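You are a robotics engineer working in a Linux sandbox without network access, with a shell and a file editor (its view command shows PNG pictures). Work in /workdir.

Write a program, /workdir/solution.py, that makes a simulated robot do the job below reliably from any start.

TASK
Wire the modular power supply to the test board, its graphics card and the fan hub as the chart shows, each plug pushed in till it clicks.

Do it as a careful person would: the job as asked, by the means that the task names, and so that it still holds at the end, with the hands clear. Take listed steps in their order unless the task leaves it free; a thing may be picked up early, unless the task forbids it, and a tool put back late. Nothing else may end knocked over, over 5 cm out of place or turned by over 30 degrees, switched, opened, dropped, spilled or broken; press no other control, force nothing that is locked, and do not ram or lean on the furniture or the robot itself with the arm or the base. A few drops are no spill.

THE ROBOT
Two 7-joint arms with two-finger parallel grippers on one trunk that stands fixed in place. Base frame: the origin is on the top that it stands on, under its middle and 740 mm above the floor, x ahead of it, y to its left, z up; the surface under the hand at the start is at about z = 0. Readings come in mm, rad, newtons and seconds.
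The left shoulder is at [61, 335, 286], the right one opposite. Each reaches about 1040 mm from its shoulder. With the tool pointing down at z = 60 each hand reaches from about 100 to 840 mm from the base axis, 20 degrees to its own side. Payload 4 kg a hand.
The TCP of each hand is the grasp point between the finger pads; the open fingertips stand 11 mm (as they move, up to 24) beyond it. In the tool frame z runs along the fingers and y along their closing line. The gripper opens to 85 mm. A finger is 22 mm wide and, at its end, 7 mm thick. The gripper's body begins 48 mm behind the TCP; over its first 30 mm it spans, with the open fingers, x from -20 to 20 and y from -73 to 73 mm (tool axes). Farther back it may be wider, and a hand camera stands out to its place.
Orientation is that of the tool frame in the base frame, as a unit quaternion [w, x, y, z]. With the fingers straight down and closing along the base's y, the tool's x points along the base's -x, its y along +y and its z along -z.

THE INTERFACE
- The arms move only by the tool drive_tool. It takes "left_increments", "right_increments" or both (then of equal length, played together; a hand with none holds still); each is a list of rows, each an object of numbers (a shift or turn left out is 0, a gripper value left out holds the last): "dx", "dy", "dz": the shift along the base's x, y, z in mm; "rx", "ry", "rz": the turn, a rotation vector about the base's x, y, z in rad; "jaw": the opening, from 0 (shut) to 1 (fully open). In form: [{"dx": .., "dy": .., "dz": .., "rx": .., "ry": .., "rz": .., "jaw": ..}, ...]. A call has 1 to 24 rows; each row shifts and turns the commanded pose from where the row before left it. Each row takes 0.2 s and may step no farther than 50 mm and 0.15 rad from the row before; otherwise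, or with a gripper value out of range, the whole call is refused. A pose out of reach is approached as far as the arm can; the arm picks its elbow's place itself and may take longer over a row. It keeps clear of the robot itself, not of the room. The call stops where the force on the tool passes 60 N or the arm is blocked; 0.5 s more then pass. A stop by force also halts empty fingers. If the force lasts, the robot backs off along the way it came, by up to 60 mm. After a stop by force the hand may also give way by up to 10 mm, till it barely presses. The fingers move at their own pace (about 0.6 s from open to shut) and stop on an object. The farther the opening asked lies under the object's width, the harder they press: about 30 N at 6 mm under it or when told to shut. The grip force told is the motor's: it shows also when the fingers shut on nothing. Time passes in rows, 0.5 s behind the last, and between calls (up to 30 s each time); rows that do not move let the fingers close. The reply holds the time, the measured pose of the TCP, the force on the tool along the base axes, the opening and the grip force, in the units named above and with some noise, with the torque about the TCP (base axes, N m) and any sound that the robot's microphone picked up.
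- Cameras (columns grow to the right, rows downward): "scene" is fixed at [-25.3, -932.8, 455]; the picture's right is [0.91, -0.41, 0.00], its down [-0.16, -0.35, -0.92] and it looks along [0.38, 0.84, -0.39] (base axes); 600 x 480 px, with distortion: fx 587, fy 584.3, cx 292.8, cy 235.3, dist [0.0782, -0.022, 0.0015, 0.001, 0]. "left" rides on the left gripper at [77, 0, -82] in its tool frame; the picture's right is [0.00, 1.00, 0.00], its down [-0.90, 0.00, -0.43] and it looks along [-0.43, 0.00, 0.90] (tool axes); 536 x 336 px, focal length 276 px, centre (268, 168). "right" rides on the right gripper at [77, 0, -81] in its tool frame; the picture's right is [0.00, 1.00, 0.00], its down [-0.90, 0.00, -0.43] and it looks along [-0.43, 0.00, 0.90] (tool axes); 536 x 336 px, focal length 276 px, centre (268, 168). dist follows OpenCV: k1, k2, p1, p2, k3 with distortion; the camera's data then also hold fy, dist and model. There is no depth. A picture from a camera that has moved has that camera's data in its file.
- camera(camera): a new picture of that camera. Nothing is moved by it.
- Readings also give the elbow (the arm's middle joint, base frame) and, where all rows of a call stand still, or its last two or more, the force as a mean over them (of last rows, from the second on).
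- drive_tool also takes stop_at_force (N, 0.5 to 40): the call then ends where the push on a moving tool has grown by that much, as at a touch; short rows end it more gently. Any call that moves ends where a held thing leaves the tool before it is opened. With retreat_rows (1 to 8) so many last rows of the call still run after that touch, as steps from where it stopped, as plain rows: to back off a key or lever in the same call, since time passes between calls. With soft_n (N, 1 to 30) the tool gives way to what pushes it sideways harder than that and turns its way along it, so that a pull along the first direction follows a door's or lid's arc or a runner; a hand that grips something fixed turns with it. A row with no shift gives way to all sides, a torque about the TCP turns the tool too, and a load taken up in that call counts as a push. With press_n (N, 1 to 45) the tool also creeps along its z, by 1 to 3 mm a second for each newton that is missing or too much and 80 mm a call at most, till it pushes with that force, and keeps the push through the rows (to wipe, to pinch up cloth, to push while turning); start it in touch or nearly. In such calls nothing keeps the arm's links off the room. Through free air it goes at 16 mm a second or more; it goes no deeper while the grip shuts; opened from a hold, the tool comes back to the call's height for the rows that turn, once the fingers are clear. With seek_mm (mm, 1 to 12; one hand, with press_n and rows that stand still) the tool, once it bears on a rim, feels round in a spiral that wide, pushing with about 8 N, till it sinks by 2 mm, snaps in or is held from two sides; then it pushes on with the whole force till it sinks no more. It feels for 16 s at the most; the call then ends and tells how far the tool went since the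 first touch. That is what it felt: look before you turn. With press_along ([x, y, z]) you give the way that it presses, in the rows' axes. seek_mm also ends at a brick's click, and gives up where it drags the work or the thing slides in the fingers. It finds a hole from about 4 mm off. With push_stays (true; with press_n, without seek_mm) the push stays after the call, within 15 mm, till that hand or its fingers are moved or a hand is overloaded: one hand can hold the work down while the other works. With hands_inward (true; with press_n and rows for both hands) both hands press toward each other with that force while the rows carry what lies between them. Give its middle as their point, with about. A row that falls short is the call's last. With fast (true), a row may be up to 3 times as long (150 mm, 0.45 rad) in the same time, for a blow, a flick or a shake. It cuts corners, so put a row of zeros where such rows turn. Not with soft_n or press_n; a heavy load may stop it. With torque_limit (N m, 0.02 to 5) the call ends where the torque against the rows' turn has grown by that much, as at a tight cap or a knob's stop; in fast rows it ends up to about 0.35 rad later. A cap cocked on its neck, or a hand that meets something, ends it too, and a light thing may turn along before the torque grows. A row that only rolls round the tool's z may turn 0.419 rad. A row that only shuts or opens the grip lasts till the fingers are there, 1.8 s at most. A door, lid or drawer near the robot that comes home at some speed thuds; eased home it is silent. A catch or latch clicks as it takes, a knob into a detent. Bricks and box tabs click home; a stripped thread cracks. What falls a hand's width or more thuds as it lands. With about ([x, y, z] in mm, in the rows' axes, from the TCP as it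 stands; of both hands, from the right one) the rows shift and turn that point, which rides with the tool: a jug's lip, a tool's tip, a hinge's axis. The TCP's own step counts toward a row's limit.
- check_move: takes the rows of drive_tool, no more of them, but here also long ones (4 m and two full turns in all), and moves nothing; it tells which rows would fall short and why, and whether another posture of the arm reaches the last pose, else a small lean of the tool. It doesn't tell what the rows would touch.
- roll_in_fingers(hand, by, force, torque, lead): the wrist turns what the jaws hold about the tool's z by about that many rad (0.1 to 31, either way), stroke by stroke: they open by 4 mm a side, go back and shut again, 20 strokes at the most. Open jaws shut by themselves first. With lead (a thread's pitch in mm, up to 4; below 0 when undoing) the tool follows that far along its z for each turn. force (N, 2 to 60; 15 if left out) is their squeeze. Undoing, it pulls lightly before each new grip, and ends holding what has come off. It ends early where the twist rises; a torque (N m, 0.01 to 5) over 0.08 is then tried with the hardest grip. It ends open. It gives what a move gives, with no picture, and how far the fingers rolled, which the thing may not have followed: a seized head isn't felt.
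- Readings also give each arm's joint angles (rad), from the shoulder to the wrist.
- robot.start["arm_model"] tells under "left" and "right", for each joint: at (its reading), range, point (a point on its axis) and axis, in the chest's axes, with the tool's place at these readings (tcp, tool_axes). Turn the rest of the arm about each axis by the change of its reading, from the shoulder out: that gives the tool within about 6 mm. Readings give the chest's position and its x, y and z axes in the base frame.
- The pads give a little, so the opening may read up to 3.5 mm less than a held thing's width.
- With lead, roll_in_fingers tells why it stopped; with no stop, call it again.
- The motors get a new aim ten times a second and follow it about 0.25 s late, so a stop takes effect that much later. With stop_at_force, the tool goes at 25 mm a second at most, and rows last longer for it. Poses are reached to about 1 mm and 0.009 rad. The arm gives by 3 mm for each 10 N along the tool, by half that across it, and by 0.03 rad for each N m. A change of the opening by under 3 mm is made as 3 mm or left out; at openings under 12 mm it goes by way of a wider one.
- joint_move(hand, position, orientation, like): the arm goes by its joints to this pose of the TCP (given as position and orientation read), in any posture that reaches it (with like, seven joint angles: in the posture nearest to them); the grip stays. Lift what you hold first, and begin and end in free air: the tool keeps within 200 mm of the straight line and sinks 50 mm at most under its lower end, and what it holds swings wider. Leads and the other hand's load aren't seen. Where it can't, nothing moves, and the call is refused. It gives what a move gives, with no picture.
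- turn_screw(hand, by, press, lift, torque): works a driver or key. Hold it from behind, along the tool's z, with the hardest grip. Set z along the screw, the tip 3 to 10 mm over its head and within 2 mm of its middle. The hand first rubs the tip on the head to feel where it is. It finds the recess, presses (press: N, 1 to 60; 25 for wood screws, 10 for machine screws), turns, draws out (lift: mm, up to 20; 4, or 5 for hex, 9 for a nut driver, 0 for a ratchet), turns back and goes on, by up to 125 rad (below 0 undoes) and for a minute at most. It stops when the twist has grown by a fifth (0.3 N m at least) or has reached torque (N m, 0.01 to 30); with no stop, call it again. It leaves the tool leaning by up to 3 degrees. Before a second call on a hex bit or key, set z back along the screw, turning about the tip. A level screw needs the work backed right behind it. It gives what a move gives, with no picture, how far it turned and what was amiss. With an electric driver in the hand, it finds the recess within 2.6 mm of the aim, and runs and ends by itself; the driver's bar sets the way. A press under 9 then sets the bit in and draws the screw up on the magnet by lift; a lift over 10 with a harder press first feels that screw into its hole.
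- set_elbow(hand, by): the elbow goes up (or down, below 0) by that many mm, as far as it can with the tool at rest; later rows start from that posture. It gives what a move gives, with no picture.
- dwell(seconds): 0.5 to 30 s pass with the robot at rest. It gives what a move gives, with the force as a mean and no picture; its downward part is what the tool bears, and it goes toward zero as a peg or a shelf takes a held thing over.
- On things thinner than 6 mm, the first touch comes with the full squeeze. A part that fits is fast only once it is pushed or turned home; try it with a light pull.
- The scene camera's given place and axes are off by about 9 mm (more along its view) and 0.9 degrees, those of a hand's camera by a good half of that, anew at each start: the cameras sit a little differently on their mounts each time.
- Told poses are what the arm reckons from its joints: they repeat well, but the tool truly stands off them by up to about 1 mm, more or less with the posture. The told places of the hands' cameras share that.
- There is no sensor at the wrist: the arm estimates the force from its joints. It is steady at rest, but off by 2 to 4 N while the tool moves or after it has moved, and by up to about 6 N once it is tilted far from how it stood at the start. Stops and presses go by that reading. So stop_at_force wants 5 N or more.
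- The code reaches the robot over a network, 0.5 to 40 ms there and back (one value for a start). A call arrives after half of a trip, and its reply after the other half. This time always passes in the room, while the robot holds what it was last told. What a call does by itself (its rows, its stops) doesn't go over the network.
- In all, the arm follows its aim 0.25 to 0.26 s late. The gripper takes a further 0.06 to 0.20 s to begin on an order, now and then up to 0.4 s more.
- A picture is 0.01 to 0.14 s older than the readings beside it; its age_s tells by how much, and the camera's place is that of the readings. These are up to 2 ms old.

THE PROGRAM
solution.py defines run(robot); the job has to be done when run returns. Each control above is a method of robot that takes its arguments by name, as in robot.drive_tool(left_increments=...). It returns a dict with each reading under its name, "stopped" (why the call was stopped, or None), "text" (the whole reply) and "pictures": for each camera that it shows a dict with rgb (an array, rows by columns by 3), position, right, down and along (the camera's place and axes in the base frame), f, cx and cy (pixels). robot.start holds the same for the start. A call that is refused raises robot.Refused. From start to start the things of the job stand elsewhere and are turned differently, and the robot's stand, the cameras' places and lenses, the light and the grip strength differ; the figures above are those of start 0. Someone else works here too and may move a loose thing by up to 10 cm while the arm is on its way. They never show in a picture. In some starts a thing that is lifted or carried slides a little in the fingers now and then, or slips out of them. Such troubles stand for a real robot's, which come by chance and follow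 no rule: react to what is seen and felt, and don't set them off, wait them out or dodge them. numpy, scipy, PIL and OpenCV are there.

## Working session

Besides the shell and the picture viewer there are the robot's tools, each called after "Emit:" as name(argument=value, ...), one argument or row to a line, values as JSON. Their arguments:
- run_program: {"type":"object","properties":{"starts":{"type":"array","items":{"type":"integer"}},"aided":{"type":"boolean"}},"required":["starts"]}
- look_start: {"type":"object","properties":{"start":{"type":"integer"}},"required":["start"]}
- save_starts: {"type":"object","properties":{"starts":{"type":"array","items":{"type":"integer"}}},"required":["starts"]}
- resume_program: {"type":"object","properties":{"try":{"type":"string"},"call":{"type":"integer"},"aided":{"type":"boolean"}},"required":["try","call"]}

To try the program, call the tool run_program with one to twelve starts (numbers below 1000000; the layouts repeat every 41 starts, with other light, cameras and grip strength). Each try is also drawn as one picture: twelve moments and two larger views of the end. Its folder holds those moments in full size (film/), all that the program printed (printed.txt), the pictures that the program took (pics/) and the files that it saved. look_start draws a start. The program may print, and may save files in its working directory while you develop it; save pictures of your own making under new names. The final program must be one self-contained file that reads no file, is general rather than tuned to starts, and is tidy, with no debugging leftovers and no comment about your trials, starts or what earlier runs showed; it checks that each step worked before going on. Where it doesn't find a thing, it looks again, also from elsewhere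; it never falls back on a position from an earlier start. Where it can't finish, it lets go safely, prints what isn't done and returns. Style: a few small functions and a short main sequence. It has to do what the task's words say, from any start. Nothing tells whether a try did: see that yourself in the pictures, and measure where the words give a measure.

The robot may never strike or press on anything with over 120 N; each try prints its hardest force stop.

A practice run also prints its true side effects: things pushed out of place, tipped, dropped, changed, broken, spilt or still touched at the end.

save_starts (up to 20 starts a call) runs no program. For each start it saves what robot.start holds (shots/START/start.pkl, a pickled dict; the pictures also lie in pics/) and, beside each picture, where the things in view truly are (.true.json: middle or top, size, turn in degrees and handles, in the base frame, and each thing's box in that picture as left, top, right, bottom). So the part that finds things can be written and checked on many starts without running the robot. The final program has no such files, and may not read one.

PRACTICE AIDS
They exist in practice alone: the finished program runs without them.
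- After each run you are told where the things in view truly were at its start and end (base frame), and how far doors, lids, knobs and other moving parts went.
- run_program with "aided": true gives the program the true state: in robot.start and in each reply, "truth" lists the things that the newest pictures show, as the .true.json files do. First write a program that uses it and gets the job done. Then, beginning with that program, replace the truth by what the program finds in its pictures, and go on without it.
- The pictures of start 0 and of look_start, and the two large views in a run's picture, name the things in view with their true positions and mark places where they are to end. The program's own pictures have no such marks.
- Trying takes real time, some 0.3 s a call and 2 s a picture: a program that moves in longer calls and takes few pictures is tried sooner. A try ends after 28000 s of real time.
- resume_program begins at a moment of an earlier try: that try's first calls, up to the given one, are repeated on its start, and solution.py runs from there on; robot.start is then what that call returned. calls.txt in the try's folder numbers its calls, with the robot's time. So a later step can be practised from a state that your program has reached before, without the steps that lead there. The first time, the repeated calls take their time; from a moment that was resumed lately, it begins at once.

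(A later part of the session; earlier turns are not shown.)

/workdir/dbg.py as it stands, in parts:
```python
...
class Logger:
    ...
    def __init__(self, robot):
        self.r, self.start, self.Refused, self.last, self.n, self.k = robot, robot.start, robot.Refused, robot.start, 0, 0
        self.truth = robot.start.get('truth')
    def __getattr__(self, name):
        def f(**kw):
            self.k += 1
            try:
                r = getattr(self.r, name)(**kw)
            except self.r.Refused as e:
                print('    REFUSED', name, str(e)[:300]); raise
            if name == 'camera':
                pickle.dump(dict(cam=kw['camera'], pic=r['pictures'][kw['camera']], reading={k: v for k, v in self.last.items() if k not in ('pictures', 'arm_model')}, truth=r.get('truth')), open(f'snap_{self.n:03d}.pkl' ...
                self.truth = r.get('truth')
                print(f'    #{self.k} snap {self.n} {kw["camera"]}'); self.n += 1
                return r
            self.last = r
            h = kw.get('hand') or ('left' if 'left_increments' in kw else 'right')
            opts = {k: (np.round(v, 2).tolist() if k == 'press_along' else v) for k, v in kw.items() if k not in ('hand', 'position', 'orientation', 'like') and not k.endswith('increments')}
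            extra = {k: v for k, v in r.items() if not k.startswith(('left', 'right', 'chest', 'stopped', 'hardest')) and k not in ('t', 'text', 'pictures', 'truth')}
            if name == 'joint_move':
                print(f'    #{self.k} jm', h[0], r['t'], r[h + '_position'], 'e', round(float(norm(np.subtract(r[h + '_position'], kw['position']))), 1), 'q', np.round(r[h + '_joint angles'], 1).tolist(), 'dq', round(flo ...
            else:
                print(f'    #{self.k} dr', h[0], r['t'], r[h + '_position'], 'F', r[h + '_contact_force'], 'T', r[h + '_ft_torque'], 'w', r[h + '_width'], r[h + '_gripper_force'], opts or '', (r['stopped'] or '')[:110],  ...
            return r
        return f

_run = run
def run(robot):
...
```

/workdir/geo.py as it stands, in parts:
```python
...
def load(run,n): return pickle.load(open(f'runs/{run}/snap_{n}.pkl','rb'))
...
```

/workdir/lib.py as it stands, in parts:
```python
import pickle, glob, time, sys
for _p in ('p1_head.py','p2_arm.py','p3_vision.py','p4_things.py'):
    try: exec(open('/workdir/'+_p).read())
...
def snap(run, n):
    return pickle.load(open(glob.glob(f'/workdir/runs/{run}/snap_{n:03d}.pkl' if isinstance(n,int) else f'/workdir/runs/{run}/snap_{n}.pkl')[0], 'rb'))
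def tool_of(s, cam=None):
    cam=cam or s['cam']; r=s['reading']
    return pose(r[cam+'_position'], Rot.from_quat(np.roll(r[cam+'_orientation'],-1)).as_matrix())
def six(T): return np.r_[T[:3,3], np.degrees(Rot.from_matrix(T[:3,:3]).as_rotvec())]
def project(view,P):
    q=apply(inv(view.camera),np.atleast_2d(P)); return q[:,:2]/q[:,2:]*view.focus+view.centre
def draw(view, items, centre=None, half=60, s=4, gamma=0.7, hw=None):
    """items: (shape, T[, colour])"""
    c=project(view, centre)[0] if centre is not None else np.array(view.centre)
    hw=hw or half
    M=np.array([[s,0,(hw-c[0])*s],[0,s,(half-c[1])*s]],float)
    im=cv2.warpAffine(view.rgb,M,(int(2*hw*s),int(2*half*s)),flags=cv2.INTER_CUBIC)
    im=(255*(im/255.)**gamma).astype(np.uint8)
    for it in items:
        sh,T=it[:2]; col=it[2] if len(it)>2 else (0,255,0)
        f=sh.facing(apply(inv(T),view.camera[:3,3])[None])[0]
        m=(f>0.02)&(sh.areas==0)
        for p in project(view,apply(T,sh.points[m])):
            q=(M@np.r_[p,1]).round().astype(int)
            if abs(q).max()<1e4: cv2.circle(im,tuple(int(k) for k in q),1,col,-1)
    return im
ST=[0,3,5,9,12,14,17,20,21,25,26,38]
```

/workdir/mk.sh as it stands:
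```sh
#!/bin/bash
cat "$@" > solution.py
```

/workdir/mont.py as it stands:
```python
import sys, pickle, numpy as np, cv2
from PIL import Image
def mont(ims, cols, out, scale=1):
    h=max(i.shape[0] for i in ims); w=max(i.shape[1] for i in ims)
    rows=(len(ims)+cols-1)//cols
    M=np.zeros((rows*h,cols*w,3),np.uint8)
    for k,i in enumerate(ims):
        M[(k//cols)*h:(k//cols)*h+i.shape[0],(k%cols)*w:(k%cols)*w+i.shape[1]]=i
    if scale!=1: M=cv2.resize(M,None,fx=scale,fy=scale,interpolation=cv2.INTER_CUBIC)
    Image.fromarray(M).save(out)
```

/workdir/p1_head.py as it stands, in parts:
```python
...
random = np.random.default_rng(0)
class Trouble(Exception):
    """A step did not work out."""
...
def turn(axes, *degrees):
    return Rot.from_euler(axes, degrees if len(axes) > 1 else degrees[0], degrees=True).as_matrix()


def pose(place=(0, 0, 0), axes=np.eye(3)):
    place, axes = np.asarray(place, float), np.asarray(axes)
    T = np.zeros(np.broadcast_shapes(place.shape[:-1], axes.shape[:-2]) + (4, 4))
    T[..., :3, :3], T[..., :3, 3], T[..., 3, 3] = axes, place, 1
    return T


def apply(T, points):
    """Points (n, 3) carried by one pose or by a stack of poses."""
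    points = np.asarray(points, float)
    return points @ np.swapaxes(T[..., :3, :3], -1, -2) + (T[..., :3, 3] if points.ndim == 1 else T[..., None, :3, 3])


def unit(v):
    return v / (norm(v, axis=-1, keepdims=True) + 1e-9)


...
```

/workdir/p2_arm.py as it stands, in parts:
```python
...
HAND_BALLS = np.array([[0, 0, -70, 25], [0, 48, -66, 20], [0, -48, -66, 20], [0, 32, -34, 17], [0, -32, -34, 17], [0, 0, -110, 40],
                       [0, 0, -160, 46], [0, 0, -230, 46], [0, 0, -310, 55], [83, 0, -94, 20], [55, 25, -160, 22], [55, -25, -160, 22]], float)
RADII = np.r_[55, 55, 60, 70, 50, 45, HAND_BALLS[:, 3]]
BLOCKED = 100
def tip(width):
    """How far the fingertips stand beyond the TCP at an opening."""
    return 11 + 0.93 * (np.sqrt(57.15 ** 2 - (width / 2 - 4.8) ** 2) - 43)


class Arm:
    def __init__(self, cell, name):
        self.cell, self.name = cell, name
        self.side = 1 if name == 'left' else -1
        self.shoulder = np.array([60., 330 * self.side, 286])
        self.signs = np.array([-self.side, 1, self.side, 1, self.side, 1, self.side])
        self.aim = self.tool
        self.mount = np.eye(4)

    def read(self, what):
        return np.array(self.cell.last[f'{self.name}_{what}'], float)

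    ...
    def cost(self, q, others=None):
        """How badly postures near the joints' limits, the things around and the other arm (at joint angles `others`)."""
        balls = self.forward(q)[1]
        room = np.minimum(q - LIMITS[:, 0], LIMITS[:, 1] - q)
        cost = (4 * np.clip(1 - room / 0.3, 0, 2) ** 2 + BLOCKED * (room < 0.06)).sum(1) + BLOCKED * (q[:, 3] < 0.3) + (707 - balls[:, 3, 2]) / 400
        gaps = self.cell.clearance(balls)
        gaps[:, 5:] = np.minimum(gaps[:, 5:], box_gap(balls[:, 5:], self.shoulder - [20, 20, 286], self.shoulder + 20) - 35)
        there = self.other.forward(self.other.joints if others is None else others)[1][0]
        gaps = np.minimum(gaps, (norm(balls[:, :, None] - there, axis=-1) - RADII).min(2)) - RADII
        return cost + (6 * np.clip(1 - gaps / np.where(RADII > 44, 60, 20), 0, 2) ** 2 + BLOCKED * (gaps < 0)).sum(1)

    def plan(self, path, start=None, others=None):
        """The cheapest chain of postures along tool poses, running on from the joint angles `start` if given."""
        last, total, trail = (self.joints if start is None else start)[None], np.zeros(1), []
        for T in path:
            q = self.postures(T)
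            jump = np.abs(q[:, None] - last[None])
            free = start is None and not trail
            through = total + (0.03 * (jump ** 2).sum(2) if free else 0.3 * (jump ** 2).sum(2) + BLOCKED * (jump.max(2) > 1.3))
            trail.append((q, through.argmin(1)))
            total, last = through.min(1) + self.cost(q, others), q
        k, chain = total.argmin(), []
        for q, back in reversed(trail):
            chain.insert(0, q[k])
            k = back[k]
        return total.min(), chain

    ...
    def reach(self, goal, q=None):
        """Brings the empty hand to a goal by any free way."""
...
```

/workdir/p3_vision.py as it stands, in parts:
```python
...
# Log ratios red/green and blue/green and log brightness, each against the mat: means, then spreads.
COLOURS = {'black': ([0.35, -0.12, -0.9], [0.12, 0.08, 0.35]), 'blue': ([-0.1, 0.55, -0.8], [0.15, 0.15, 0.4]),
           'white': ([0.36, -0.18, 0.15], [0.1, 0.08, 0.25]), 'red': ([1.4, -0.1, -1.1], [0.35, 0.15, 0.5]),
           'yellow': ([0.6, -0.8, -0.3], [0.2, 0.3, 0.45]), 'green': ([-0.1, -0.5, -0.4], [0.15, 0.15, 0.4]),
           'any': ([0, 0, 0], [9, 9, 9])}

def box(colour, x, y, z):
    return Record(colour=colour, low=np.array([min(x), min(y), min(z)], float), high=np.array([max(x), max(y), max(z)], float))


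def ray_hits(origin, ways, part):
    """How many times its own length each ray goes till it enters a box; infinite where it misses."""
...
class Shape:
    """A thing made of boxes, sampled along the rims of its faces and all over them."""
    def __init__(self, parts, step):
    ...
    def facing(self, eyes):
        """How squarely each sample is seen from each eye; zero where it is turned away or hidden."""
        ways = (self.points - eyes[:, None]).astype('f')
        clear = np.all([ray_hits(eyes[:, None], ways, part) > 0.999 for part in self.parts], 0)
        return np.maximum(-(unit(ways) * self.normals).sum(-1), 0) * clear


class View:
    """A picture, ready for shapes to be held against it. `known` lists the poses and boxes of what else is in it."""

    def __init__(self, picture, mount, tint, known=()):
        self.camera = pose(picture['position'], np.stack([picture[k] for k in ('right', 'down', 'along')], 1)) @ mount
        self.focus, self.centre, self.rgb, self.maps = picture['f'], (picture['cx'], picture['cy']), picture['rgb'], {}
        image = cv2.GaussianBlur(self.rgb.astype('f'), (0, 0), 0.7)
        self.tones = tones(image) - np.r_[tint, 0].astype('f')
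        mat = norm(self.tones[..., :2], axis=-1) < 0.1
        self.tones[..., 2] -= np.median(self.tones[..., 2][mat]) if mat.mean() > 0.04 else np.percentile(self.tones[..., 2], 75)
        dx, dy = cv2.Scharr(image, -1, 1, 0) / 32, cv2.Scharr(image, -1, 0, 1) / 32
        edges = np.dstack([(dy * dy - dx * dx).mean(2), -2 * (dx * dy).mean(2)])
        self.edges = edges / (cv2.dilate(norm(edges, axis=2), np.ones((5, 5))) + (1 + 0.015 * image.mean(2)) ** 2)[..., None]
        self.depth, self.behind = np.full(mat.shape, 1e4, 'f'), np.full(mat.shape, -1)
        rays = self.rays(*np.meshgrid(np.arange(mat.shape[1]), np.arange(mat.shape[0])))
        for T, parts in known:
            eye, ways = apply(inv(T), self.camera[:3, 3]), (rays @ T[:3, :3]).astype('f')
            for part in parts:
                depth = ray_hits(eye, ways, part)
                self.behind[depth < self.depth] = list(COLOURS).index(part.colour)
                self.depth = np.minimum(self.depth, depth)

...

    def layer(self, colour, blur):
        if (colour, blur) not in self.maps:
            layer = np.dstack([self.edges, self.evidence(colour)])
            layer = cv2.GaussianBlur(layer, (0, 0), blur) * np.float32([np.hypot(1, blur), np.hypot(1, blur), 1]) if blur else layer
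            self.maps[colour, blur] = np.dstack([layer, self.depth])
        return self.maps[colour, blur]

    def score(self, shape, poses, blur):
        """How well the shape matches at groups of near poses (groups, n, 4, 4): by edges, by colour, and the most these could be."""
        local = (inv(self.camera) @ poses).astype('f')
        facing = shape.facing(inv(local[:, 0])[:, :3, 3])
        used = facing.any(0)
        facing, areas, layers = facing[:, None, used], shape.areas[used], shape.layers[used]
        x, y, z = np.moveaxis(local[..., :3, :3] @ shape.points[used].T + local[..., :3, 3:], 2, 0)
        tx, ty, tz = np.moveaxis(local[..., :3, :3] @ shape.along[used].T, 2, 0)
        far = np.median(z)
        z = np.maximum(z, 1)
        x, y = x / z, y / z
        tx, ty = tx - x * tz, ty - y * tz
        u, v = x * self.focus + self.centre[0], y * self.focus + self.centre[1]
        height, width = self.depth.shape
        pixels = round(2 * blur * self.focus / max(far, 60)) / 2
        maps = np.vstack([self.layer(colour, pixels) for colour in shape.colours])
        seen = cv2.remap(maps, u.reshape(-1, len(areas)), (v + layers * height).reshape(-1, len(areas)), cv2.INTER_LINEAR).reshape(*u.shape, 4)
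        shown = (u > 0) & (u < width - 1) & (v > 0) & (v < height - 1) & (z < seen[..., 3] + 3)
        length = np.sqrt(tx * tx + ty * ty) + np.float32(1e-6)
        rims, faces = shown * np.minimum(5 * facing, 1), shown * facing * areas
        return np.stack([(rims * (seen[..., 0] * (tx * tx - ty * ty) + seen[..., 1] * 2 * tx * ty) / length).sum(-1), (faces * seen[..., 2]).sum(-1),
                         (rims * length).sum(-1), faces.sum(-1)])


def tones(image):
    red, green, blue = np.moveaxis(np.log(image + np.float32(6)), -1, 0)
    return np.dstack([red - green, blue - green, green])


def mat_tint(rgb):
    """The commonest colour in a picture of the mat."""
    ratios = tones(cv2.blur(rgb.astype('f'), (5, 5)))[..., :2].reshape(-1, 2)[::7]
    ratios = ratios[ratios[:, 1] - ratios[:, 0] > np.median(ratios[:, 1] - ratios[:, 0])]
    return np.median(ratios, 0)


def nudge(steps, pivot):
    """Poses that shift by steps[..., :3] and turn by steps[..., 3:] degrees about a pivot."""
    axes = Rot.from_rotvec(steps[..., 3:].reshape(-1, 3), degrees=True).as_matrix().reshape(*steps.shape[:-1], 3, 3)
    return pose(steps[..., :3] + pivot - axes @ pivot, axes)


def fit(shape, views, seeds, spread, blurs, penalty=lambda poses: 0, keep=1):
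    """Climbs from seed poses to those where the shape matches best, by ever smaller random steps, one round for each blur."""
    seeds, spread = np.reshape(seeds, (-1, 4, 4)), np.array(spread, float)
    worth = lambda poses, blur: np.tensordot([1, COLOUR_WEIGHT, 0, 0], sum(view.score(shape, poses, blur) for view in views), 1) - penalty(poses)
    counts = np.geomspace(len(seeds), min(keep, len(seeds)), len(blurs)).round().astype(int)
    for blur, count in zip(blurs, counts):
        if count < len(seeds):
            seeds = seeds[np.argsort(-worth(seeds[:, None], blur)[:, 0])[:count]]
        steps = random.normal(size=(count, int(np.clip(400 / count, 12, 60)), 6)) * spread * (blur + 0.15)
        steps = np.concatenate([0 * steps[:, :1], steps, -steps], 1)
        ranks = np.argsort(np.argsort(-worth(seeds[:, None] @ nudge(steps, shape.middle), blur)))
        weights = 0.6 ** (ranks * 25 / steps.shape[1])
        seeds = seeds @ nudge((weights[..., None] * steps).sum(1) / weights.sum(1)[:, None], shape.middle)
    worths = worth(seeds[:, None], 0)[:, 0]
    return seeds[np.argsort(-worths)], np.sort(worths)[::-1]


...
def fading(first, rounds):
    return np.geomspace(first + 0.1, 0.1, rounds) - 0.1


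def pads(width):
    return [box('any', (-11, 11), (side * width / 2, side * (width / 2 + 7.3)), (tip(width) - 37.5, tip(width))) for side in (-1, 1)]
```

View /workdir/v/a.png

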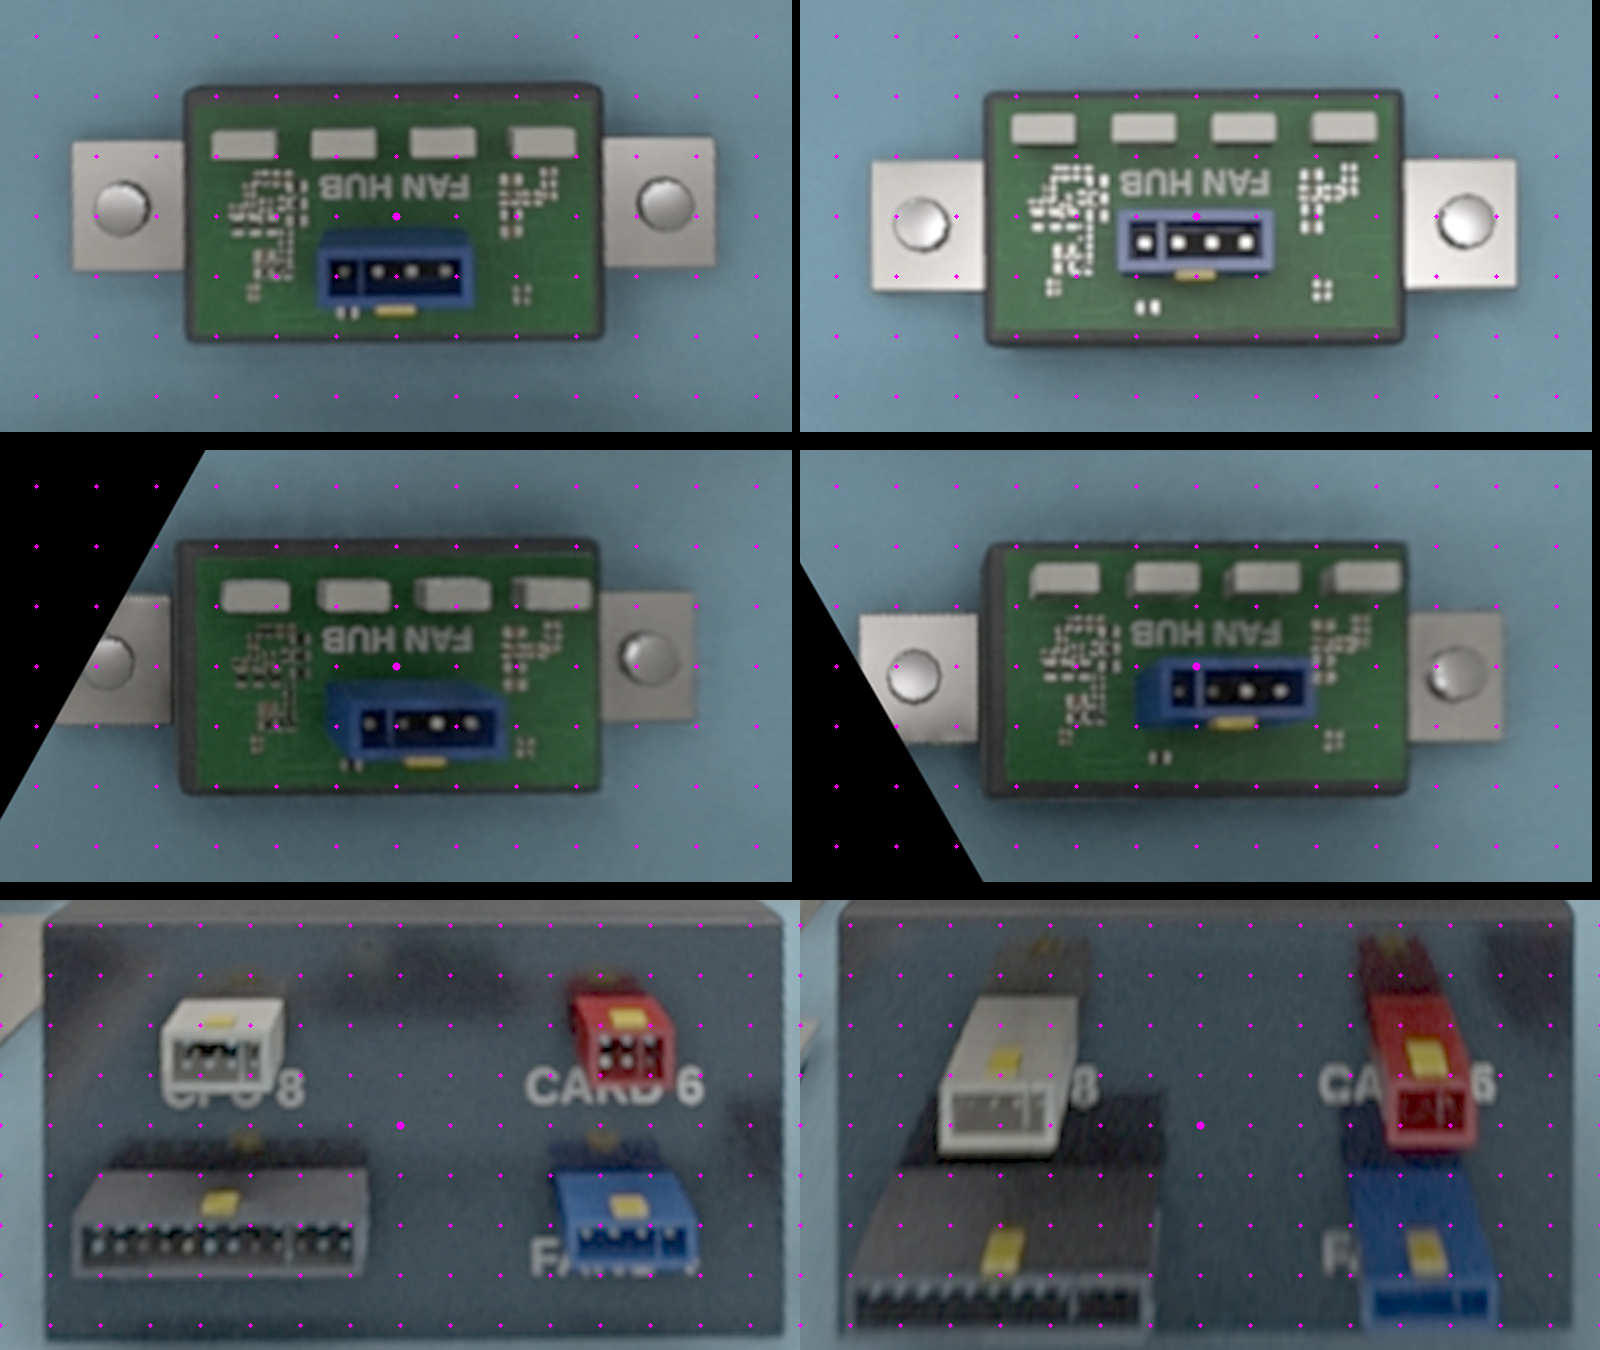

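```bash
cd /workdir && python3 - <<'E'
s=open('p3_vision.py').read()
s=s.replace('''    def __init__(self, picture, mount, tint, known=()):
        self.camera = pose(picture['position'], np.stack([picture[k] for k in ('right', 'down', 'along')], 1)) @ mount
        self.focus, self.centre, self.rgb, self.maps = picture['f'], (picture['cx'], picture['cy']), picture['rgb'], {}
''','''    def __init__(self, picture, camera, tint, known=()):
        self.camera, self.focus, self.centre, self.rgb, self.maps = camera, picture['f'], (picture['cx'], picture['cy']), picture['rgb'], {}
''')
s=s.replace('''def tones(image):''','''def told(picture):
    return pose(picture['position'], np.stack([picture[k] for k in ('right', 'down', 'along')], 1))


def tones(image):''')
s=s.replace("np.geomspace(len(seeds), min(keep, len(seeds)), len(blurs))","np.geomspace(min(len(seeds), most), min(keep, len(seeds)), len(blurs))").replace("penalty=lambda poses: 0, keep=1):","penalty=lambda poses: 0, most=16, keep=1):")
s=s[:s.index('def pads(')].rstrip()+'\n'
s+='''

def straying(expected, spread):
    """A penalty on poses for lying off an expected one, whose doubt is `spread` (mm and degrees along its axes)."""
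    def penalty(poses):
        off = inv(expected) @ poses
        spin = Rot.from_matrix(off[..., :3, :3].reshape(-1, 3, 3)).as_rotvec(degrees=True).reshape(*off.shape[:-2], 3)
        return ((np.concatenate([off[..., :3, 3], spin], -1) / spread) ** 2).sum(-1)
    return penalty
'''
open('p3_vision.py','w').write(s)
E
cat > p4_things.py <<'E'


# ---------------------------------------------------------------- the things of the job

WIDTH = {'black': 52.4, 'blue': 22.6, 'white': 18.8, 'red': 14.6}
NOSE = {'black': 3.9, 'blue': 2.2, 'white': 3.9, 'red': 3.9}


def span(half):
    return -half, half


def pads(width):
    return [box('any', span(11), (side * width / 2, side * (width / 2 + 7.3)), (tip(width) - 37.5, tip(width))) for side in (-1, 1)]


def plug_parts(colour):
    half = WIDTH[colour] / 2
    return [box(colour, (-13, 0), span(half), span(5)), box(colour, (0, 9.5), span(half - 1.4), span(NOSE[colour])),
            box(colour, (-14, 6), span(3), (5, 9))]


def socket_parts(colour):
    half, high = WIDTH[colour] / 2 + 0.6, NOSE[colour] + 1.9
    return [box(colour, (0, 13.5), span(half), span(high)), box('any', (-0.2, 0), span(half - 1.6), span(high - 1.6)),
            box('yellow', (2.5, 5.5), span(3), (high, high + 1.5))]


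def carried(T, parts):
    """Boxes moved by a pose that turns by right angles only."""
    return [box(part.colour, *apply(T, [part.low, part.high]).T) for part in parts]


def upright(x, y, z, lug):
    return pose([x, y, z], turn('ZY', lug, 90))


FIXTURES = {
    'power supply': Record(
        sockets={'black': pose([-84.5, 34, 30.5]), 'blue': pose([-84.5, -42, 30.5]), 'white': pose([-84.5, 34, 64]), 'red': pose([-84.5, -42, 64])},
        parts=[box('black', span(70), span(75), (0, 86))]),
    'test board': Record(
        sockets={'black': upright(36, -76, 33, -90), 'white': upright(101, 44, 33, 0), 'red': upright(-59, -61, 117.4, 180)},
        parts=[box('white', span(127), span(102), (0, 8)), box('black', span(114), span(88), (8, 19.5)), box('any', (-34, 98), (-45, -42), (19.5, 51.5)),
               box('black', (-5, 65), (-29, 41), (19.5, 59)), box('black', (-70, -53), (-80, 59), (26, 103)), box('any', (-53, -51), (-81, 98), (19.5, 104)),
               box('any', (-72, -53), (97, 98), (19.5, 104)), box('white', (10, 58), (68, 95), (19.5, 50)), box('white', (85, 102), (72, 95), (19.5, 45))]),
    'fan hub': Record(
        sockets={'blue': upright(5.8, 0, 26.6, 0)},
        parts=[box('black', span(21), span(35), (0, 12)), box('green', span(19), span(33), (12, 13.5)), box('white', span(12), span(58), (0, 2))]
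        + [box('white', (-17, -12.5), (y - 5, y + 5), (13.5, 20)) for y in (-24, -8, 8, 24)]),
}
for fixture in FIXTURES.values():
    fixture.parts += [part for colour, T in fixture.sockets.items() for part in carried(T, socket_parts(colour))]
E
cat >> lib.py <<'E'
def calibrate(snaps):
    views=[View(s['pic'],inv(tool_of(s))@told(s['pic']),(0,0)) for s in snaps]
    w=snaps[0]['reading'][snaps[0]['cam']+'_width']
    seeds=nudge(random.normal(size=(400,6))*[4,4,6,0,0,0],np.zeros(3))
    P,W=fit(Shape(pads(w),2.),views,seeds,[1,1,1,.2,.2,.2],fading(1.5,24),straying(np.eye(4),[6,6,6,.4,.4,.4]))
    return inv(views[0].camera)@inv(P[0])@views[0].camera
def truth_pose(t):
    R=turn('z',t['yaw']+90); return pose(np.array(t['centre'])+R@[9,0,-2],R)
E
cat > t3.py <<'E'
exec(open('/workdir/lib.py').read())
cal={}; stats={}
for st in ST:
    for cam,ns in (('right',(0,1,2)),('left',(5,6,7))):
        S=[snap(f'012_start{st}',n) for n in ns]
        M=calibrate(S); tint=np.median([mat_tint(s['pic']['rgb']) for s in S],0)
        cal[st,cam]=(M,tint)
        print(st,cam,six(M),tint,[mat_tint(s['pic']['rgb']).round(2).tolist() for s in S][::2])
        for s in S:
            v=View(s['pic'],told(s['pic'])@M,tint)
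            for t in s['truth']:
                if 'plug' in t['name'] and abs(t['tilt']-90)<8:
                    u=project(v,apply(truth_pose(t),[-4,0,3]))[0].round().astype(int)
                    if 3<u[0]<532 and 3<u[1]<215:
                        stats.setdefault(t['name'].split()[0],[]).append(np.median(v.tones[u[1]-2:u[1]+3,u[0]-2:u[0]+3].reshape(-1,3),0))
pickle.dump(cal,open('cal012.pkl','wb'))
for k,a in stats.items():
    print(k,len(a)); print(np.percentile(a,[3,15,50,85,97],axis=0).T)
E
time python3 t3.py
```

```text
0 right [ 6.12 -1.29 -7.39 -0.04 -0.2  -0.3 ] [-0.37  0.12] [[-0.3700000047683716, 0.11999999731779099], [-0.3700000047683716, 0.11999999731779099]]
0 left [-0.13  1.99 -1.76 -0.11 -0.11 -0.37] [-0.43  0.16] [[-0.4300000071525574, 0.15000000596046448], [-0.4300000071525574, 0.1599999964237213]]
3 right [ 3.72 -1.76  4.31  0.03  0.1   0.19] [-0.31  0.09] [[-0.3100000023841858, 0.09000000357627869], [-0.3100000023841858, 0.09000000357627869]]
3 left [-2.47  1.64  0.69 -0.25  0.01  0.07] [-0.36  0.11] [[-0.36000001430511475, 0.10999999940395355], [-0.36000001430511475, 0.10999999940395355]]
5 right [-2.79 -1.34 -0.49  0.23 -0.29  0.03] [-0.34  0.11] [[-0.3400000035762787, 0.10000000149011612], [-0.3400000035762787, 0.10999999940395355]]
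5 left [-0.91  1.45  7.32 -0.18  0.07  0.15] [-0.35  0.15] [[-0.3499999940395355, 0.15000000596046448], [-0.3499999940395355, 0.15000000596046448]]
9 right [  8.67   1.79 -10.89  -0.07  -0.25  -0.09] [-0.31  0.14] [[-0.30000001192092896, 0.14000000059604645], [-0.3100000023841858, 0.14000000059604645]]
9 left [ -5.11   1.46 -13.76   0.11  -0.3   -0.15] [-0.3   0.12] [[-0.30000001192092896, 0.11999999731779099], [-0.30000001192092896, 0.11999999731779099]]
12 right [-0.56  0.48  0.92 -0.15  0.   -0.31] [-0.22  0.05] [[-0.2199999988079071, 0.05000000074505806], [-0.2199999988079071, 0.05000000074505806]]
12 left [-5.04  0.64 -1.59  0.09 -0.14  0.38] [-0.31  0.09] [[-0.3100000023841858, 0.09000000357627869], [-0.3100000023841858, 0.09000000357627869]]
14 right [ 0.26  0.73  0.23 -0.09  0.13  0.28] [-0.28  0.08] [[-0.2800000011920929, 0.07999999821186066], [-0.2800000011920929, 0.07999999821186066]]
14 left [ 1.68  4.84 -0.79 -0.21 -0.22  0.08] [-0.31  0.09] [[-0.3199999928474426, 0.09000000357627869], [-0.3100000023841858, 0.09000000357627869]]
17 right [ 3.55 -2.09 -9.53 -0.28 -0.27 -0.29] [-0.33  0.11] [[-0.33000001311302185, 0.10999999940395355], [-0.33000001311302185, 0.10999999940395355]]
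17 left [-1.5   0.02 -4.84 -0.32 -0.04 -0.02] [-0.36  0.1 ] [[-0.36000001430511475, 0.10000000149011612], [-0.36000001430511475, 0.10000000149011612]]
20 right [-4.84  4.69  3.84  0.47 -0.15  0.1 ] [-0.33  0.13] [[-0.33000001311302185, 0.12999999523162842], [-0.3400000035762787, 0.12999999523162842]]
20 left [-2.57 -2.02  5.01 -0.09 -0.41 -0.1 ] [-0.29  0.1 ] [[-0.28999999165534973, 0.10000000149011612], [-0.28999999165534973, 0.10000000149011612]]
21 right [-5.33 -3.44 -5.06 -0.   -0.12  0.04] [-0.38  0.13] [[-0.3799999952316284, 0.12999999523162842], [-0.3799999952316284, 0.12999999523162842]]
21 left [ 4.29  0.89  2.65 -0.04  0.   -0.06] [-0.34  0.12] [[-0.3400000035762787, 0.11999999731779099], [-0.3400000035762787, 0.12999999523162842]]
25 right [-0.16 -0.04 -1.55 -0.01  0.28  0.29] [-0.35  0.16] [[-0.3499999940395355, 0.1599999964237213], [-0.3499999940395355, 0.1599999964237213]]
25 left [-0.57  1.05 11.28  0.06 -0.37  0.14] [-0.36  0.17] [[-0.36000001430511475, 0.17000000178813934], [-0.36000001430511475, 0.17000000178813934]]
26 right [-1.32  4.16 -3.46 -0.2  -0.07 -0.11] [-0.32  0.12] [[-0.3199999928474426, 0.11999999731779099], [-0.33000001311302185, 0.11999999731779099]]
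26 left [-3.21  1.17 11.06  0.2   0.01  0.08] [-0.32  0.12] [[-0.3199999928474426, 0.11999999731779099], [-0.3199999928474426, 0.11999999731779099]]
38 right [-0.93  3.45 -3.75  0.22  0.39  0.47] [-0.39  0.16] [[-0.3799999952316284, 0.1599999964237213], [-0.38999998569488525, 0.1599999964237213]]
38 left [ 2.84  3.56  6.2  -0.18 -0.15 -0.05] [-0.36  0.13] [[-0.36000001430511475, 0.12999999523162842], [-0.36000001430511475, 0.12999999523162842]]
black 67
[[ 0.32  0.33  0.34  0.35  0.36]
 [-0.13 -0.12 -0.11 -0.1  -0.08]
 [-1.22 -1.16 -0.97 -0.75 -0.69]]
white 73
[[ 0.33  0.33  0.34  0.34  0.35]
 [-0.18 -0.18 -0.17 -0.16 -0.16]
 [-0.05  0.07  0.18  0.32  0.41]]
blue 50
[[-0.11 -0.09 -0.02  0.09  0.12]
 [ 0.33  0.35  0.43  0.46  0.49]
 [-0.91 -0.8  -0.68 -0.56 -0.47]]
red 63
[[ 1.15  1.24  1.35  1.43  1.49]
 [-0.13 -0.12 -0.11 -0.1  -0.05]
 [-1.42 -1.23 -1.06 -0.9  -0.79]]
real	0m23.125s
user	0m21.518s
sys	0m2.875s
```

```bash
cd /workdir && python3 - <<'E'
s=open('p3_vision.py').read()
a=s.index("COLOURS = {"); b=s.index("def box(")
s=s[:a]+'''COLOURS = {'black': ([0.3, -0.1, -1.1], [0.13, 0.08, 0.35]), 'blue': ([-0.08, 0.43, -0.8], [0.16, 0.12, 0.4]),
           'white': ([0.3, -0.16, 0.15], [0.09, 0.06, 0.3]), 'red': ([1.35, -0.1, -1.1], [0.3, 0.13, 0.45]),
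           'yellow': ([0.55, -0.8, -0.2], [0.15, 0.25, 0.45]), 'green': ([-0.05, -0.5, -0.4], [0.15, 0.13, 0.35]),
           'any': ([0, 0, 0], [9, 9, 9])}


'''+s[b:]
open('p3_vision.py','w').write(s)
s=open('p4_things.py').read()
s=s.replace('''def plug_parts(''','''def hand_parts(width):
    links = [box('any', span(x), (side * width / 2, side * (width / 2 + y)), (-60, tip(width) - z))
             for side in (-1, 1) for x, y, z in ((8, 15, 8), (14, 24, 37))]
    return pads(width) + links + [box('any', span(14), span(73), (-80, -32)), box('any', span(40), span(45), (-300, -75))]


def plug_parts(''')
open('p4_things.py','w').write(s)
E
cat >> lib.py <<'E'
def mkview(s,M,tint,known=()):
    return View(s['pic'],told(s['pic'])@M,tint,[(tool_of(s,c),hand_parts(s['reading'][c+'_width'])) for c in ('left','right')]+list(known))
E
cat > t4.py <<'E'
exec(open('/workdir/lib.py').read())
cal=pickle.load(open('cal012.pkl','rb')); ims=[]; res={}
shapes={n:Shape(f.parts,4 if n=='fan hub' else 14) for n,f in FIXTURES.items()}
print([len(s.points) for s in shapes.values()])
for st in ST:
    V=[mkview(snap(f'012_start{st}',n),*cal[st,'right' if n<5 else 'left']) for n in (0,1,5)]
    out=[]; t=time.time(); items=[]
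    for name,sh in shapes.items():
        g=14 if name=='fan hub' else 25
        seeds=pose(np.mgrid[100:600:g,-400:300:g,0:1].reshape(3,-1).T)
        P,W=fit(sh,V,seeds,[1,1,0,0,0,.5],fading(g*.4,16),most=6)
        sc=sum(v.score(sh,P[None,:1],0) for v in V).ravel()
        out.append(f'{six(P[0])[[0,1,5]].round(1)} e{sc[0]/sc[2]:.2f} c{sc[1]/sc[3]:.2f}'); items.append((sh,P[0])); res[st,name]=P[0]
    print(st,round(time.time()-t,1),*out)
    if st in (5,12): ims+=[draw(v,items,None,168,1.5,.7,268) for v in (V[0],V[2])]
mont(ims,2,'v/a.png'); pickle.dump(res,open('fix012.pkl','wb'))
E
time python3 t4.py
```

```text
[924, 1926, 1673]
0 9.8 [ 459.6 -192.8    0.2] e0.33 c0.70 [309.7  23.5   0.2] e0.28 c0.70 [ 221.1 -194.7    0.1] e0.28 c0.50
3 9.0 [463.7 -94.3  -1.6] e0.25 c0.70 [311.4 121.8   0.1] e0.40 c0.64 [222.5 -93.2   0.6] e0.27 c0.46
5 9.0 [ 462.4 -191.2   -0. ] e0.33 c0.66 [313.3  22.9  -0.7] e0.24 c0.64 [468.7  68.1  -0.5] e0.20 c-0.22
9 9.1 [ 411.6 -196.4   -0.3] e0.35 c0.75 [263.2  20.6  -0.3] e0.25 c0.63 [ 172.2 -197.2   -0.3] e0.29 c0.42
12 9.4 [ 413.3 -242.    -0.7] e0.24 c0.67 [260.8 -26.   -0.2] e0.27 c0.58 [444.4  94.8   2. ] e0.15 c-0.24
14 10.0 [ 511.5 -142.1   -0.4] e0.35 c0.61 [360.5  72.5  -0.9] e0.29 c0.63 [ 272.3 -142.7   -0.5] e0.25 c0.53
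17 9.2 [ 509.8 -143.7    1.3] e0.21 c0.62 [363.4  74.4   0.6] e0.24 c0.67 [ 274.1 -144.8   -0.6] e0.18 c0.41
20 9.2 [ 510.8 -141.7    1.5] e0.21 c0.63 [359.4  73.4   0.6] e0.22 c0.72 [ 271.3 -142.9    3.5] e0.20 c0.29
21 9.1 [ 360.5 -193.7   -0.9] e0.44 c0.81 [211.8  21.6   0.1] e0.39 c0.64 [ 612.5 -236.2   -0.7] e0.25 c-0.06
25 8.8 [ 360.1 -242.1   -0.5] e0.39 c0.74 [209.  -26.6   0. ] e0.35 c0.58 [ 120.4 -242.3    0.1] e0.29 c0.54
26 8.8 [510.  -43.    1.2] e0.18 c0.64 [359.1 173.5  -0. ] e0.27 c0.74 [271.4 -44.8   2.5] e0.16 c0.30
38 8.6 [ 460.  -192.2   -0.7] e0.35 c0.69 [312.8  23.3   0.4] e0.23 c0.69 [ 221.4 -193.4   -0.6] e0.30 c0.45
real	1m53.473s
user	1m50.153s
sys	0m5.989s
```

```bash
cd /workdir && python3 - <<'E'
s=open('p3_vision.py').read()
s=s.replace("""           'any': ([0, 0, 0], [9, 9, 9])}""","""           'mat': ([0, 0, -0.2], [0.05, 0.04, 0.4]), 'wire': None, 'any': ([0, 0, 0], [9, 9, 9])}""")
a=s.index("        self.depth, self.behind = np.full"); b=s.index("    def layer(")
s=s[:a]+'''        v, u = np.mgrid[0.5:mat.shape[0]:2, 0.5:mat.shape[1]:2]
        rays = np.dstack([(u - self.centre[0]) / self.focus, (v - self.centre[1]) / self.focus, np.ones_like(u)]) @ camera[:3, :3].T
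        depth, behind = np.full(u.shape, 1e4, 'f'), np.full(u.shape, -1)
        for T, parts in known:
            eye, ways = apply(inv(T), camera[:3, 3]), (rays @ T[:3, :3]).astype('f')
            for part in parts:
                hits = ray_hits(eye, ways, part)
                behind[hits < depth] = list(COLOURS).index(part.colour)
                depth = np.minimum(depth, hits)
        self.depth, self.behind = (grid.repeat(2, 0).repeat(2, 1) for grid in (depth, behind))

    def evidence(self, colour):
        """From -1 to 1, how much each pixel speaks for a new thing of that colour. A known thing that may look so explains it away."""
        if colour == 'wire':
            return -self.evidence('mat') * (self.behind < 0)
        mean, spread = np.array(COLOURS[colour], 'f')
        likeness = np.tanh(2 - (((self.tones - mean) / spread) ** 2).sum(2) / 3)
        explained = np.isin(self.behind, [list(COLOURS).index(name) for name in (colour, 'any')])
        return np.where(explained, np.minimum(likeness, 0), likeness)

    def glance(self, colour, points, blur):
        """The evidence for a colour around points, and which of them are in sight."""
        x, y, z = apply(inv(self.camera), points).T
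        u, v = (np.round(k / np.maximum(z, 1) * self.focus + centre).astype(int) for k, centre in zip((x, y), self.centre))
        inside = (u >= 0) & (u < self.depth.shape[1]) & (v >= 0) & (v < self.depth.shape[0]) & (z > 1)
        seen = self.layer(colour, round(blur * self.focus / np.median(z[inside]) if inside.any() else 0, 1))[v * inside, u * inside]
        return seen[:, 2], inside & (z < seen[:, 3] + 3)

'''+s[b:]
s=s.replace("""        used = facing.any(0)
""","""        used = facing.any(0) | (np.arange(len(shape.areas)) == 0)
""")
open('p3_vision.py','w').write(s)

s=open('p4_things.py').read()
a=s.index("FIXTURES = {")
s=s[:a]+'''# Each fixture with its place on the bench, as seen from the power supply; its largest parts come first.
FIXTURES = {
    'power supply': Record(
        place=pose([0, 0, 0]),
        sockets={'black': pose([-84.5, 34, 30.5]), 'blue': pose([-84.5, -42, 30.5]), 'white': pose([-84.5, 34, 64]), 'red': pose([-84.5, -42, 64])},
        parts=[box('black', span(70), span(75), (0, 86))]),
    'test board': Record(
        place=pose([-150, 215, 0]),
        sockets={'black': upright(36, -76, 33, -90), 'white': upright(101, 44, 33, 0), 'red': upright(-59, -61, 117.4, 180)},
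        parts=[box('white', span(127), span(102), (0, 8)), box('black', span(114), span(88), (8, 19.5)), box('black', (-70, -53), (-80, 59), (26, 103)),
               box('any', (-34, 98), (-45, -42), (19.5, 51.5)), box('black', (-5, 65), (-29, 41), (19.5, 59)), box('any', (-53, -51), (-81, 98), (19.5, 104)),
               box('any', (-72, -53), (97, 98), (19.5, 104)), box('white', (10, 58), (68, 95), (19.5, 50)), box('white', (85, 102), (72, 95), (19.5, 45))]),
    'fan hub': Record(
        place=pose([-239, -1, 0]),
        sockets={'blue': upright(5.8, 0, 26.6, 0)},
        parts=[box('black', span(21), span(35), (0, 12)), box('green', span(19), span(33), (12, 13.5)), box('white', span(12), span(58), (0, 2))]
        + [box('white', (-17, -12.5), (y - 5, y + 5), (13.5, 20)) for y in (-24, -8, 8, 24)]),
}
BENCH = [part for fixture in FIXTURES.values() for part in carried(fixture.place, fixture.parts[:3])]
for fixture in FIXTURES.values():
    fixture.parts += [part for colour, T in fixture.sockets.items() for part in carried(T, socket_parts(colour))]
WALLS = [box('any', (230, 400), span(2000), (0, 2000)), box('any', span(2000), (730, 900), (0, 2000))]
CHART = [box('any', (0.55 * low, 190), span(212), (low, high)) for low, high in itertools.pairwise((0, 12, 30, 55, 85, 120, 155, 190, 225, 268))]
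CHART_FOOT = [box('white', (0, 14), span(210), (0, 0.5)), box('mat', (-14, 0), span(210), (0, 0.4))]
UNSEEN = [box('any', (120, 800), span(800), (0, 125)), box('any', (400, 800), (-150, 800), (0, 270)), box('any', (590, 800), span(800), (0, 2000)),
          box('any', span(800), (480, 800), (0, 2000))]
'''
s=s.replace("""            box(colour, (-14, 6), span(3), (5, 9))]""","""            box(colour, (-14, 6), span(3), (5, 9)), box('wire', (-34, -13), span(2), span(2))]""")
open('p4_things.py','w').write(s)

s=open('p2_arm.py').read()
s=s.replace("[55, 25, -160, 22], [55, -25, -160, 22]], float)","[55, 25, -160, 22], [55, -25, -160, 22]], float)")
s=s.replace("""        self.mount = np.eye(4)
""","""        self.lens, self.tint = inv(self.tool) @ told(cell.last['pictures'][name]), np.zeros(2)
""")
s=s.replace("BLOCKED * (gaps < 0)).sum(1)","BLOCKED * (gaps < 0) * (1 - gaps / 20)).sum(1)")
s=s.replace('''    def plan(self, path''','''    def roughly(self, poses):
        """A quick stand-in for the cost of many tool poses that leaves the arm's postures out."""
        balls = apply(poses, HAND_BALLS[:, :3])
        way = balls[:, 8] - self.shoulder
        gaps = self.cell.clearance(balls) - HAND_BALLS[:, 3]
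        return (BLOCKED * ((np.abs(norm(way, axis=1) - 485) > 225) | (gaps < 0).any(1)) + 6 * (np.clip(1 - gaps / 20, 0, 1) ** 2).sum(1)
                + 4 * np.clip(-(unit(unit(way) - [0, 0, 1.5]) * poses[:, :3, 2]).sum(1), 0, 1))

    def plan(self, path''')
s+='''
    def see(self):
        picture = self.cell.robot.camera(camera=self.name)['pictures'][self.name]
        return View(picture, self.tool @ self.lens, self.tint, self.cell.known())

    def look(self, target, distance, way, unlike=()):
        """Takes a picture of a point from about that distance and direction, and from elsewhere than the views `unlike`."""
        n = 1500
        ways = unit(unit(np.array(way, float)) + random.normal(size=(n, 3)) * np.linspace(0, 0.6, n)[:, None])
        eyes = target + ways * distance * random.uniform(1, 1.25, (n, 1))
        right = unit(np.cross(random.normal(size=(n, 3)), ways))
        poses = pose(eyes, np.stack([right, np.cross(right, ways), -ways], -1) @ turn('x', -6)) @ inv(self.lens)
        costs = 10 * norm(ways - unit(np.array(way, float)), axis=1) + 10 * norm(eyes - target, axis=1) / distance + norm(poses - self.tool, axis=1)[:, :2].sum(1)
        costs += BLOCKED * (self.cell.clearance(apply(poses, [[0, 45, 0], [0, -45, 0], [0, 0, 10]])).min(1) < 35) + 30 * self.cell.hidden(target, eyes)
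        for view in unlike:
            costs += 15 * np.clip(1 - norm(ways - unit(view.camera[:3, 3] - target), axis=1) / 0.7, 0, 1)
        best = np.argsort(costs + self.roughly(poses))[:40]
        plans = [self.plan([poses[k]]) for k in best]
        k = np.argmin([cost for cost, _ in plans] + costs[best])
        if plans[k][0] + costs[best[k]] >= BLOCKED:
            raise Trouble(f'the {self.name} hand cannot look there')
        self.reach(poses[best[k]], plans[k][1][0])
        return self.see()
'''
open('p2_arm.py','w').write(s)
E
cat > p5_cell.py <<'E'


# ---------------------------------------------------------------- the work cell

UP = (0, 0, 1)


class Cell:
    """The robot and what it knows of the things around it."""

    def __init__(self, robot):
        self.robot, self.last, self.things = robot, robot.start, {'unseen': (pose(), UNSEEN)}
        self.left, self.right = self.arms = Arm(self, 'left'), Arm(self, 'right')

    def call(self, what, **arguments):
        try:
            self.last = getattr(self.robot, what)(**arguments)
        except self.robot.Refused as reason:
            raise Trouble(f'a move was refused: {reason}')
        return self.last

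    def known(self):
        return [thing for name, thing in self.things.items() if name != 'unseen'] + [(arm.tool, hand_parts(arm.read('width'))) for arm in self.arms]

    def clearance(self, points):
        """The distance from points to the table, the things on it and the robot's mast."""
        x, y, z = np.moveaxis(points, -1, 0)
        mast = np.stack([40 - 0.35 * (np.clip(z, 100, 700) - 100), 0 * y, np.minimum(z, 700)], -1)
        gaps = np.minimum(z, norm(points - mast, axis=-1) - 45)
        for T, parts in self.things.values():
            gaps = np.minimum(gaps, parts_gap(points @ inv(T)[:3, :3].T + inv(T)[:3, 3], parts))
        return gaps

    def hidden(self, point, eyes):
        """From which eyes a known thing covers the point."""
        ways = (eyes - point).astype('f')
        return np.any([ray_hits(apply(inv(T), point), ways @ T[:3, :3], part) < 1 for T, parts in self.things.values() for part in parts], 0)

    def socket(self, fixture, colour):
        return self.things[fixture][0] @ FIXTURES[fixture].sockets[colour]


def parts_gap(points, parts):
    low, high = np.array([(part.low, part.high) for part in parts], 'f').transpose(1, 2, 0)
    out = [np.maximum(low[k] - points[..., k, None].astype('f'), points[..., k, None].astype('f') - high[k]) for k in range(3)]
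    return (np.sqrt(sum(np.maximum(k, 0) ** 2 for k in out)) + np.minimum(np.maximum(np.maximum(out[0], out[1]), out[2]), 0)).min(-1)


def quality(shape, views, T):
    """The shares of a shape's edges and colours that the views bear out."""
    edges, colours, rims, faces = sum(view.score(shape, T[None, None], 0) for view in views).ravel()
    return edges / (rims + 20), colours / (faces + 20)


def calibrate(arm, targets):
    """Takes pictures from above, and finds from them the colour of the mat and, by the fingers, how the camera truly sits."""
    shots = [(arm.look(np.array(target), 400, UP), arm.tool) for target in targets]
    arm.tint = np.median([mat_tint(view.picture['rgb']) for view, _ in shots], 0)
    seeds = nudge(random.normal(size=(400, 6)) * [4, 4, 6, 0, 0, 0], np.zeros(3))
    fingers, _ = fit(Shape(pads(arm.read('width')), 2), [View(view.picture, arm.lens, arm.tint) for view, _ in shots], seeds,
                     [1, 1, 1, 0.2, 0.2, 0.2], fading(1.5, 24), straying(pose(), [6, 6, 6, 0.4, 0.4, 0.4]))
    arm.lens = inv(fingers[0]) @ arm.lens
    return [View(view.picture, tool @ arm.lens, arm.tint, [(tool, hand_parts(85))]) for view, tool in shots]


def survey(cell):
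    """Finds the fixtures and the chart from above."""
    views = [view for arm in cell.arms for view in calibrate(arm, [(300, 280 * arm.side, 0), (380, 200 * arm.side, 0), (300, 130 * arm.side, 0)])]
    grid = np.mgrid[280:700:25, -400:150:25, 0:1].reshape(3, -1).T
    shape = Shape(BENCH, 20)
    bench = fit(shape, views, pose(grid), [1, 1, 0, 0, 0, 0.3], fading(12, 12), most=4)[0][0]
    print('bench', six(bench), quality(shape, views, bench))
    cell.things = {name: (bench @ fixture.place, fixture.parts) for name, fixture in FIXTURES.items()}
    seeds = bench @ nudge(random.uniform(-1, 1, (1500, 6)) * [60, 70, 0, 0, 0, 12] + [0, 305, 0, 0, 0, 0], np.zeros(3))
    chart = fit(Shape(CHART_FOOT, 8), views, seeds, [1, 3, 0, 0, 0, 0.4], fading(6, 12), most=6)[0][0]
    print('chart', six(chart @ pose([89, 0, 0])), [(t['centre'], t['yaw'] + 90) for t in LOG.alltruth.get('wiring chart', [])])
    cell.things.update(chart=(chart, CHART), walls=(bench, WALLS))
    return views
E
python3 - <<'E'
s=open('/workdir/p3_vision.py').read()
s=s.replace("self.centre, self.rgb, self.maps = camera, picture['f'], (picture['cx'], picture['cy']), picture['rgb'], {}","self.centre, self.picture, self.maps = camera, picture['f'], (picture['cx'], picture['cy']), picture, {}").replace("self.rgb.astype('f')","picture['rgb'].astype('f')")
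open('/workdir/p3_vision.py','w').write(s)
s=open('/workdir/lib.py').read()
s=s.replace("view.rgb","view.picture['rgb']").replace("'p4_things.py')","'p4_things.py','p5_cell.py','p6_plugs.py','p7_plan.py')").replace("def calibrate(snaps)","def calib(snaps)")
open('/workdir/lib.py','w').write(s)
s=open('/workdir/dbg.py').read()
s=s.replace("self.truth = robot.start.get('truth')\n","self.truth = robot.start.get('truth'); self.alltruth = {}; self.cell = None\n")
s=s.replace("truth=r.get('truth')), open","truth=r.get('truth'), state=self.state()), open")
s=s.replace("                self.truth = r.get('truth')\n","                self.truth = r.get('truth')\n                for name in {t['name'] for t in self.truth or []}: self.alltruth[name] = [t for t in self.truth if t['name'] == name]\n")
s=s.replace("    def __getattr__","""    def state(self):
        c = self.cell
        return c and dict(things=dict(c.things), lens={a.name: a.lens for a in c.arms}, tint={a.name: a.tint for a in c.arms})
    def __getattr__""")
s=s.replace("_run = run","""def six(T): return np.r_[T[:3, 3], np.degrees(Rot.from_matrix(T[:3, :3]).as_rotvec())].round(1)
np.set_printoptions(suppress=True, precision=2, linewidth=200, legacy='1.25')
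_init = Cell.__init__
def _hook(self, robot):
    _init(self, robot); robot.cell = self
Cell.__init__ = _hook
_run = run""")
open('/workdir/dbg.py','w').write(s)
E
cat > e_close.py <<'E'

def run(robot):
    c = Cell(robot); L, R = c.arms
    survey(c)
    at = lambda f, col: c.socket(f, col)[:3, 3]
    def go(a, tag, p, d, w):
        try:
            a.look(np.array(p, float), d, w); print(' TAG', tag, LOG.n - 1)
        except Trouble as e: print(tag, e)
    psu = (at('power supply', 'black') + at('power supply', 'red')) / 2
    plugs = {n.split()[0]: [t['centre'] for t in ts] for n, ts in LOG.alltruth.items() if 'plug' in n}
    for col in ('black', 'blue'):
        for w in ((-.4, .2, 1), (.2, -.5, 1), (.3, .4, 1)): go(R, col, plugs[col][0], 150, w)
    for w in ((-.3, -.3, 1), (.4, .2, 1)): go(R, 'hub', at('fan hub', 'blue'), 160, w)
    for w in ((-1, -.4, .8), (-1, .4, .8)): go(R, 'psu', psu, 170, w)
    for w in ((0, -.4, 1), (0, .2, 1)): go(R, 'b24', at('test board', 'black'), 180, w)
    go(R, 'gpu', at('test board', 'red'), 160, (.3, -.3, 1))
    go(R, 'b8', at('test board', 'white'), 180, (-.3, -.2, 1))
    R.look(np.array([300., -300, 0]), 400, UP)
    for col in ('white', 'red'):
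        for w in ((-.4, .2, 1), (.2, -.5, 1), (.3, .4, 1)): go(L, col, plugs[col][0], 150, w)
    for w in ((-.2, .4, 1), (0, -.3, 1)): go(L, 'b8', at('test board', 'white'), 180, w)
    for w in ((-.3, .3, 1), (.4, 0, 1)): go(L, 'gpu', at('test board', 'red'), 160, w)
    for w in ((0, -.4, 1), (0, .2, 1)): go(L, 'b24', at('test board', 'black'), 180, w)
    go(L, 'psu', psu, 170, (-1, .3, .8))
    go(L, 'hub', at('fan hub', 'blue'), 160, (0, .3, 1))
E
./mk.sh p1_head.py p2_arm.py p3_vision.py p4_things.py p5_cell.py e_close.py dbg.py && python3 -c "
exec(open('/workdir/solution.py').read())"
```

```text
(no output)
```

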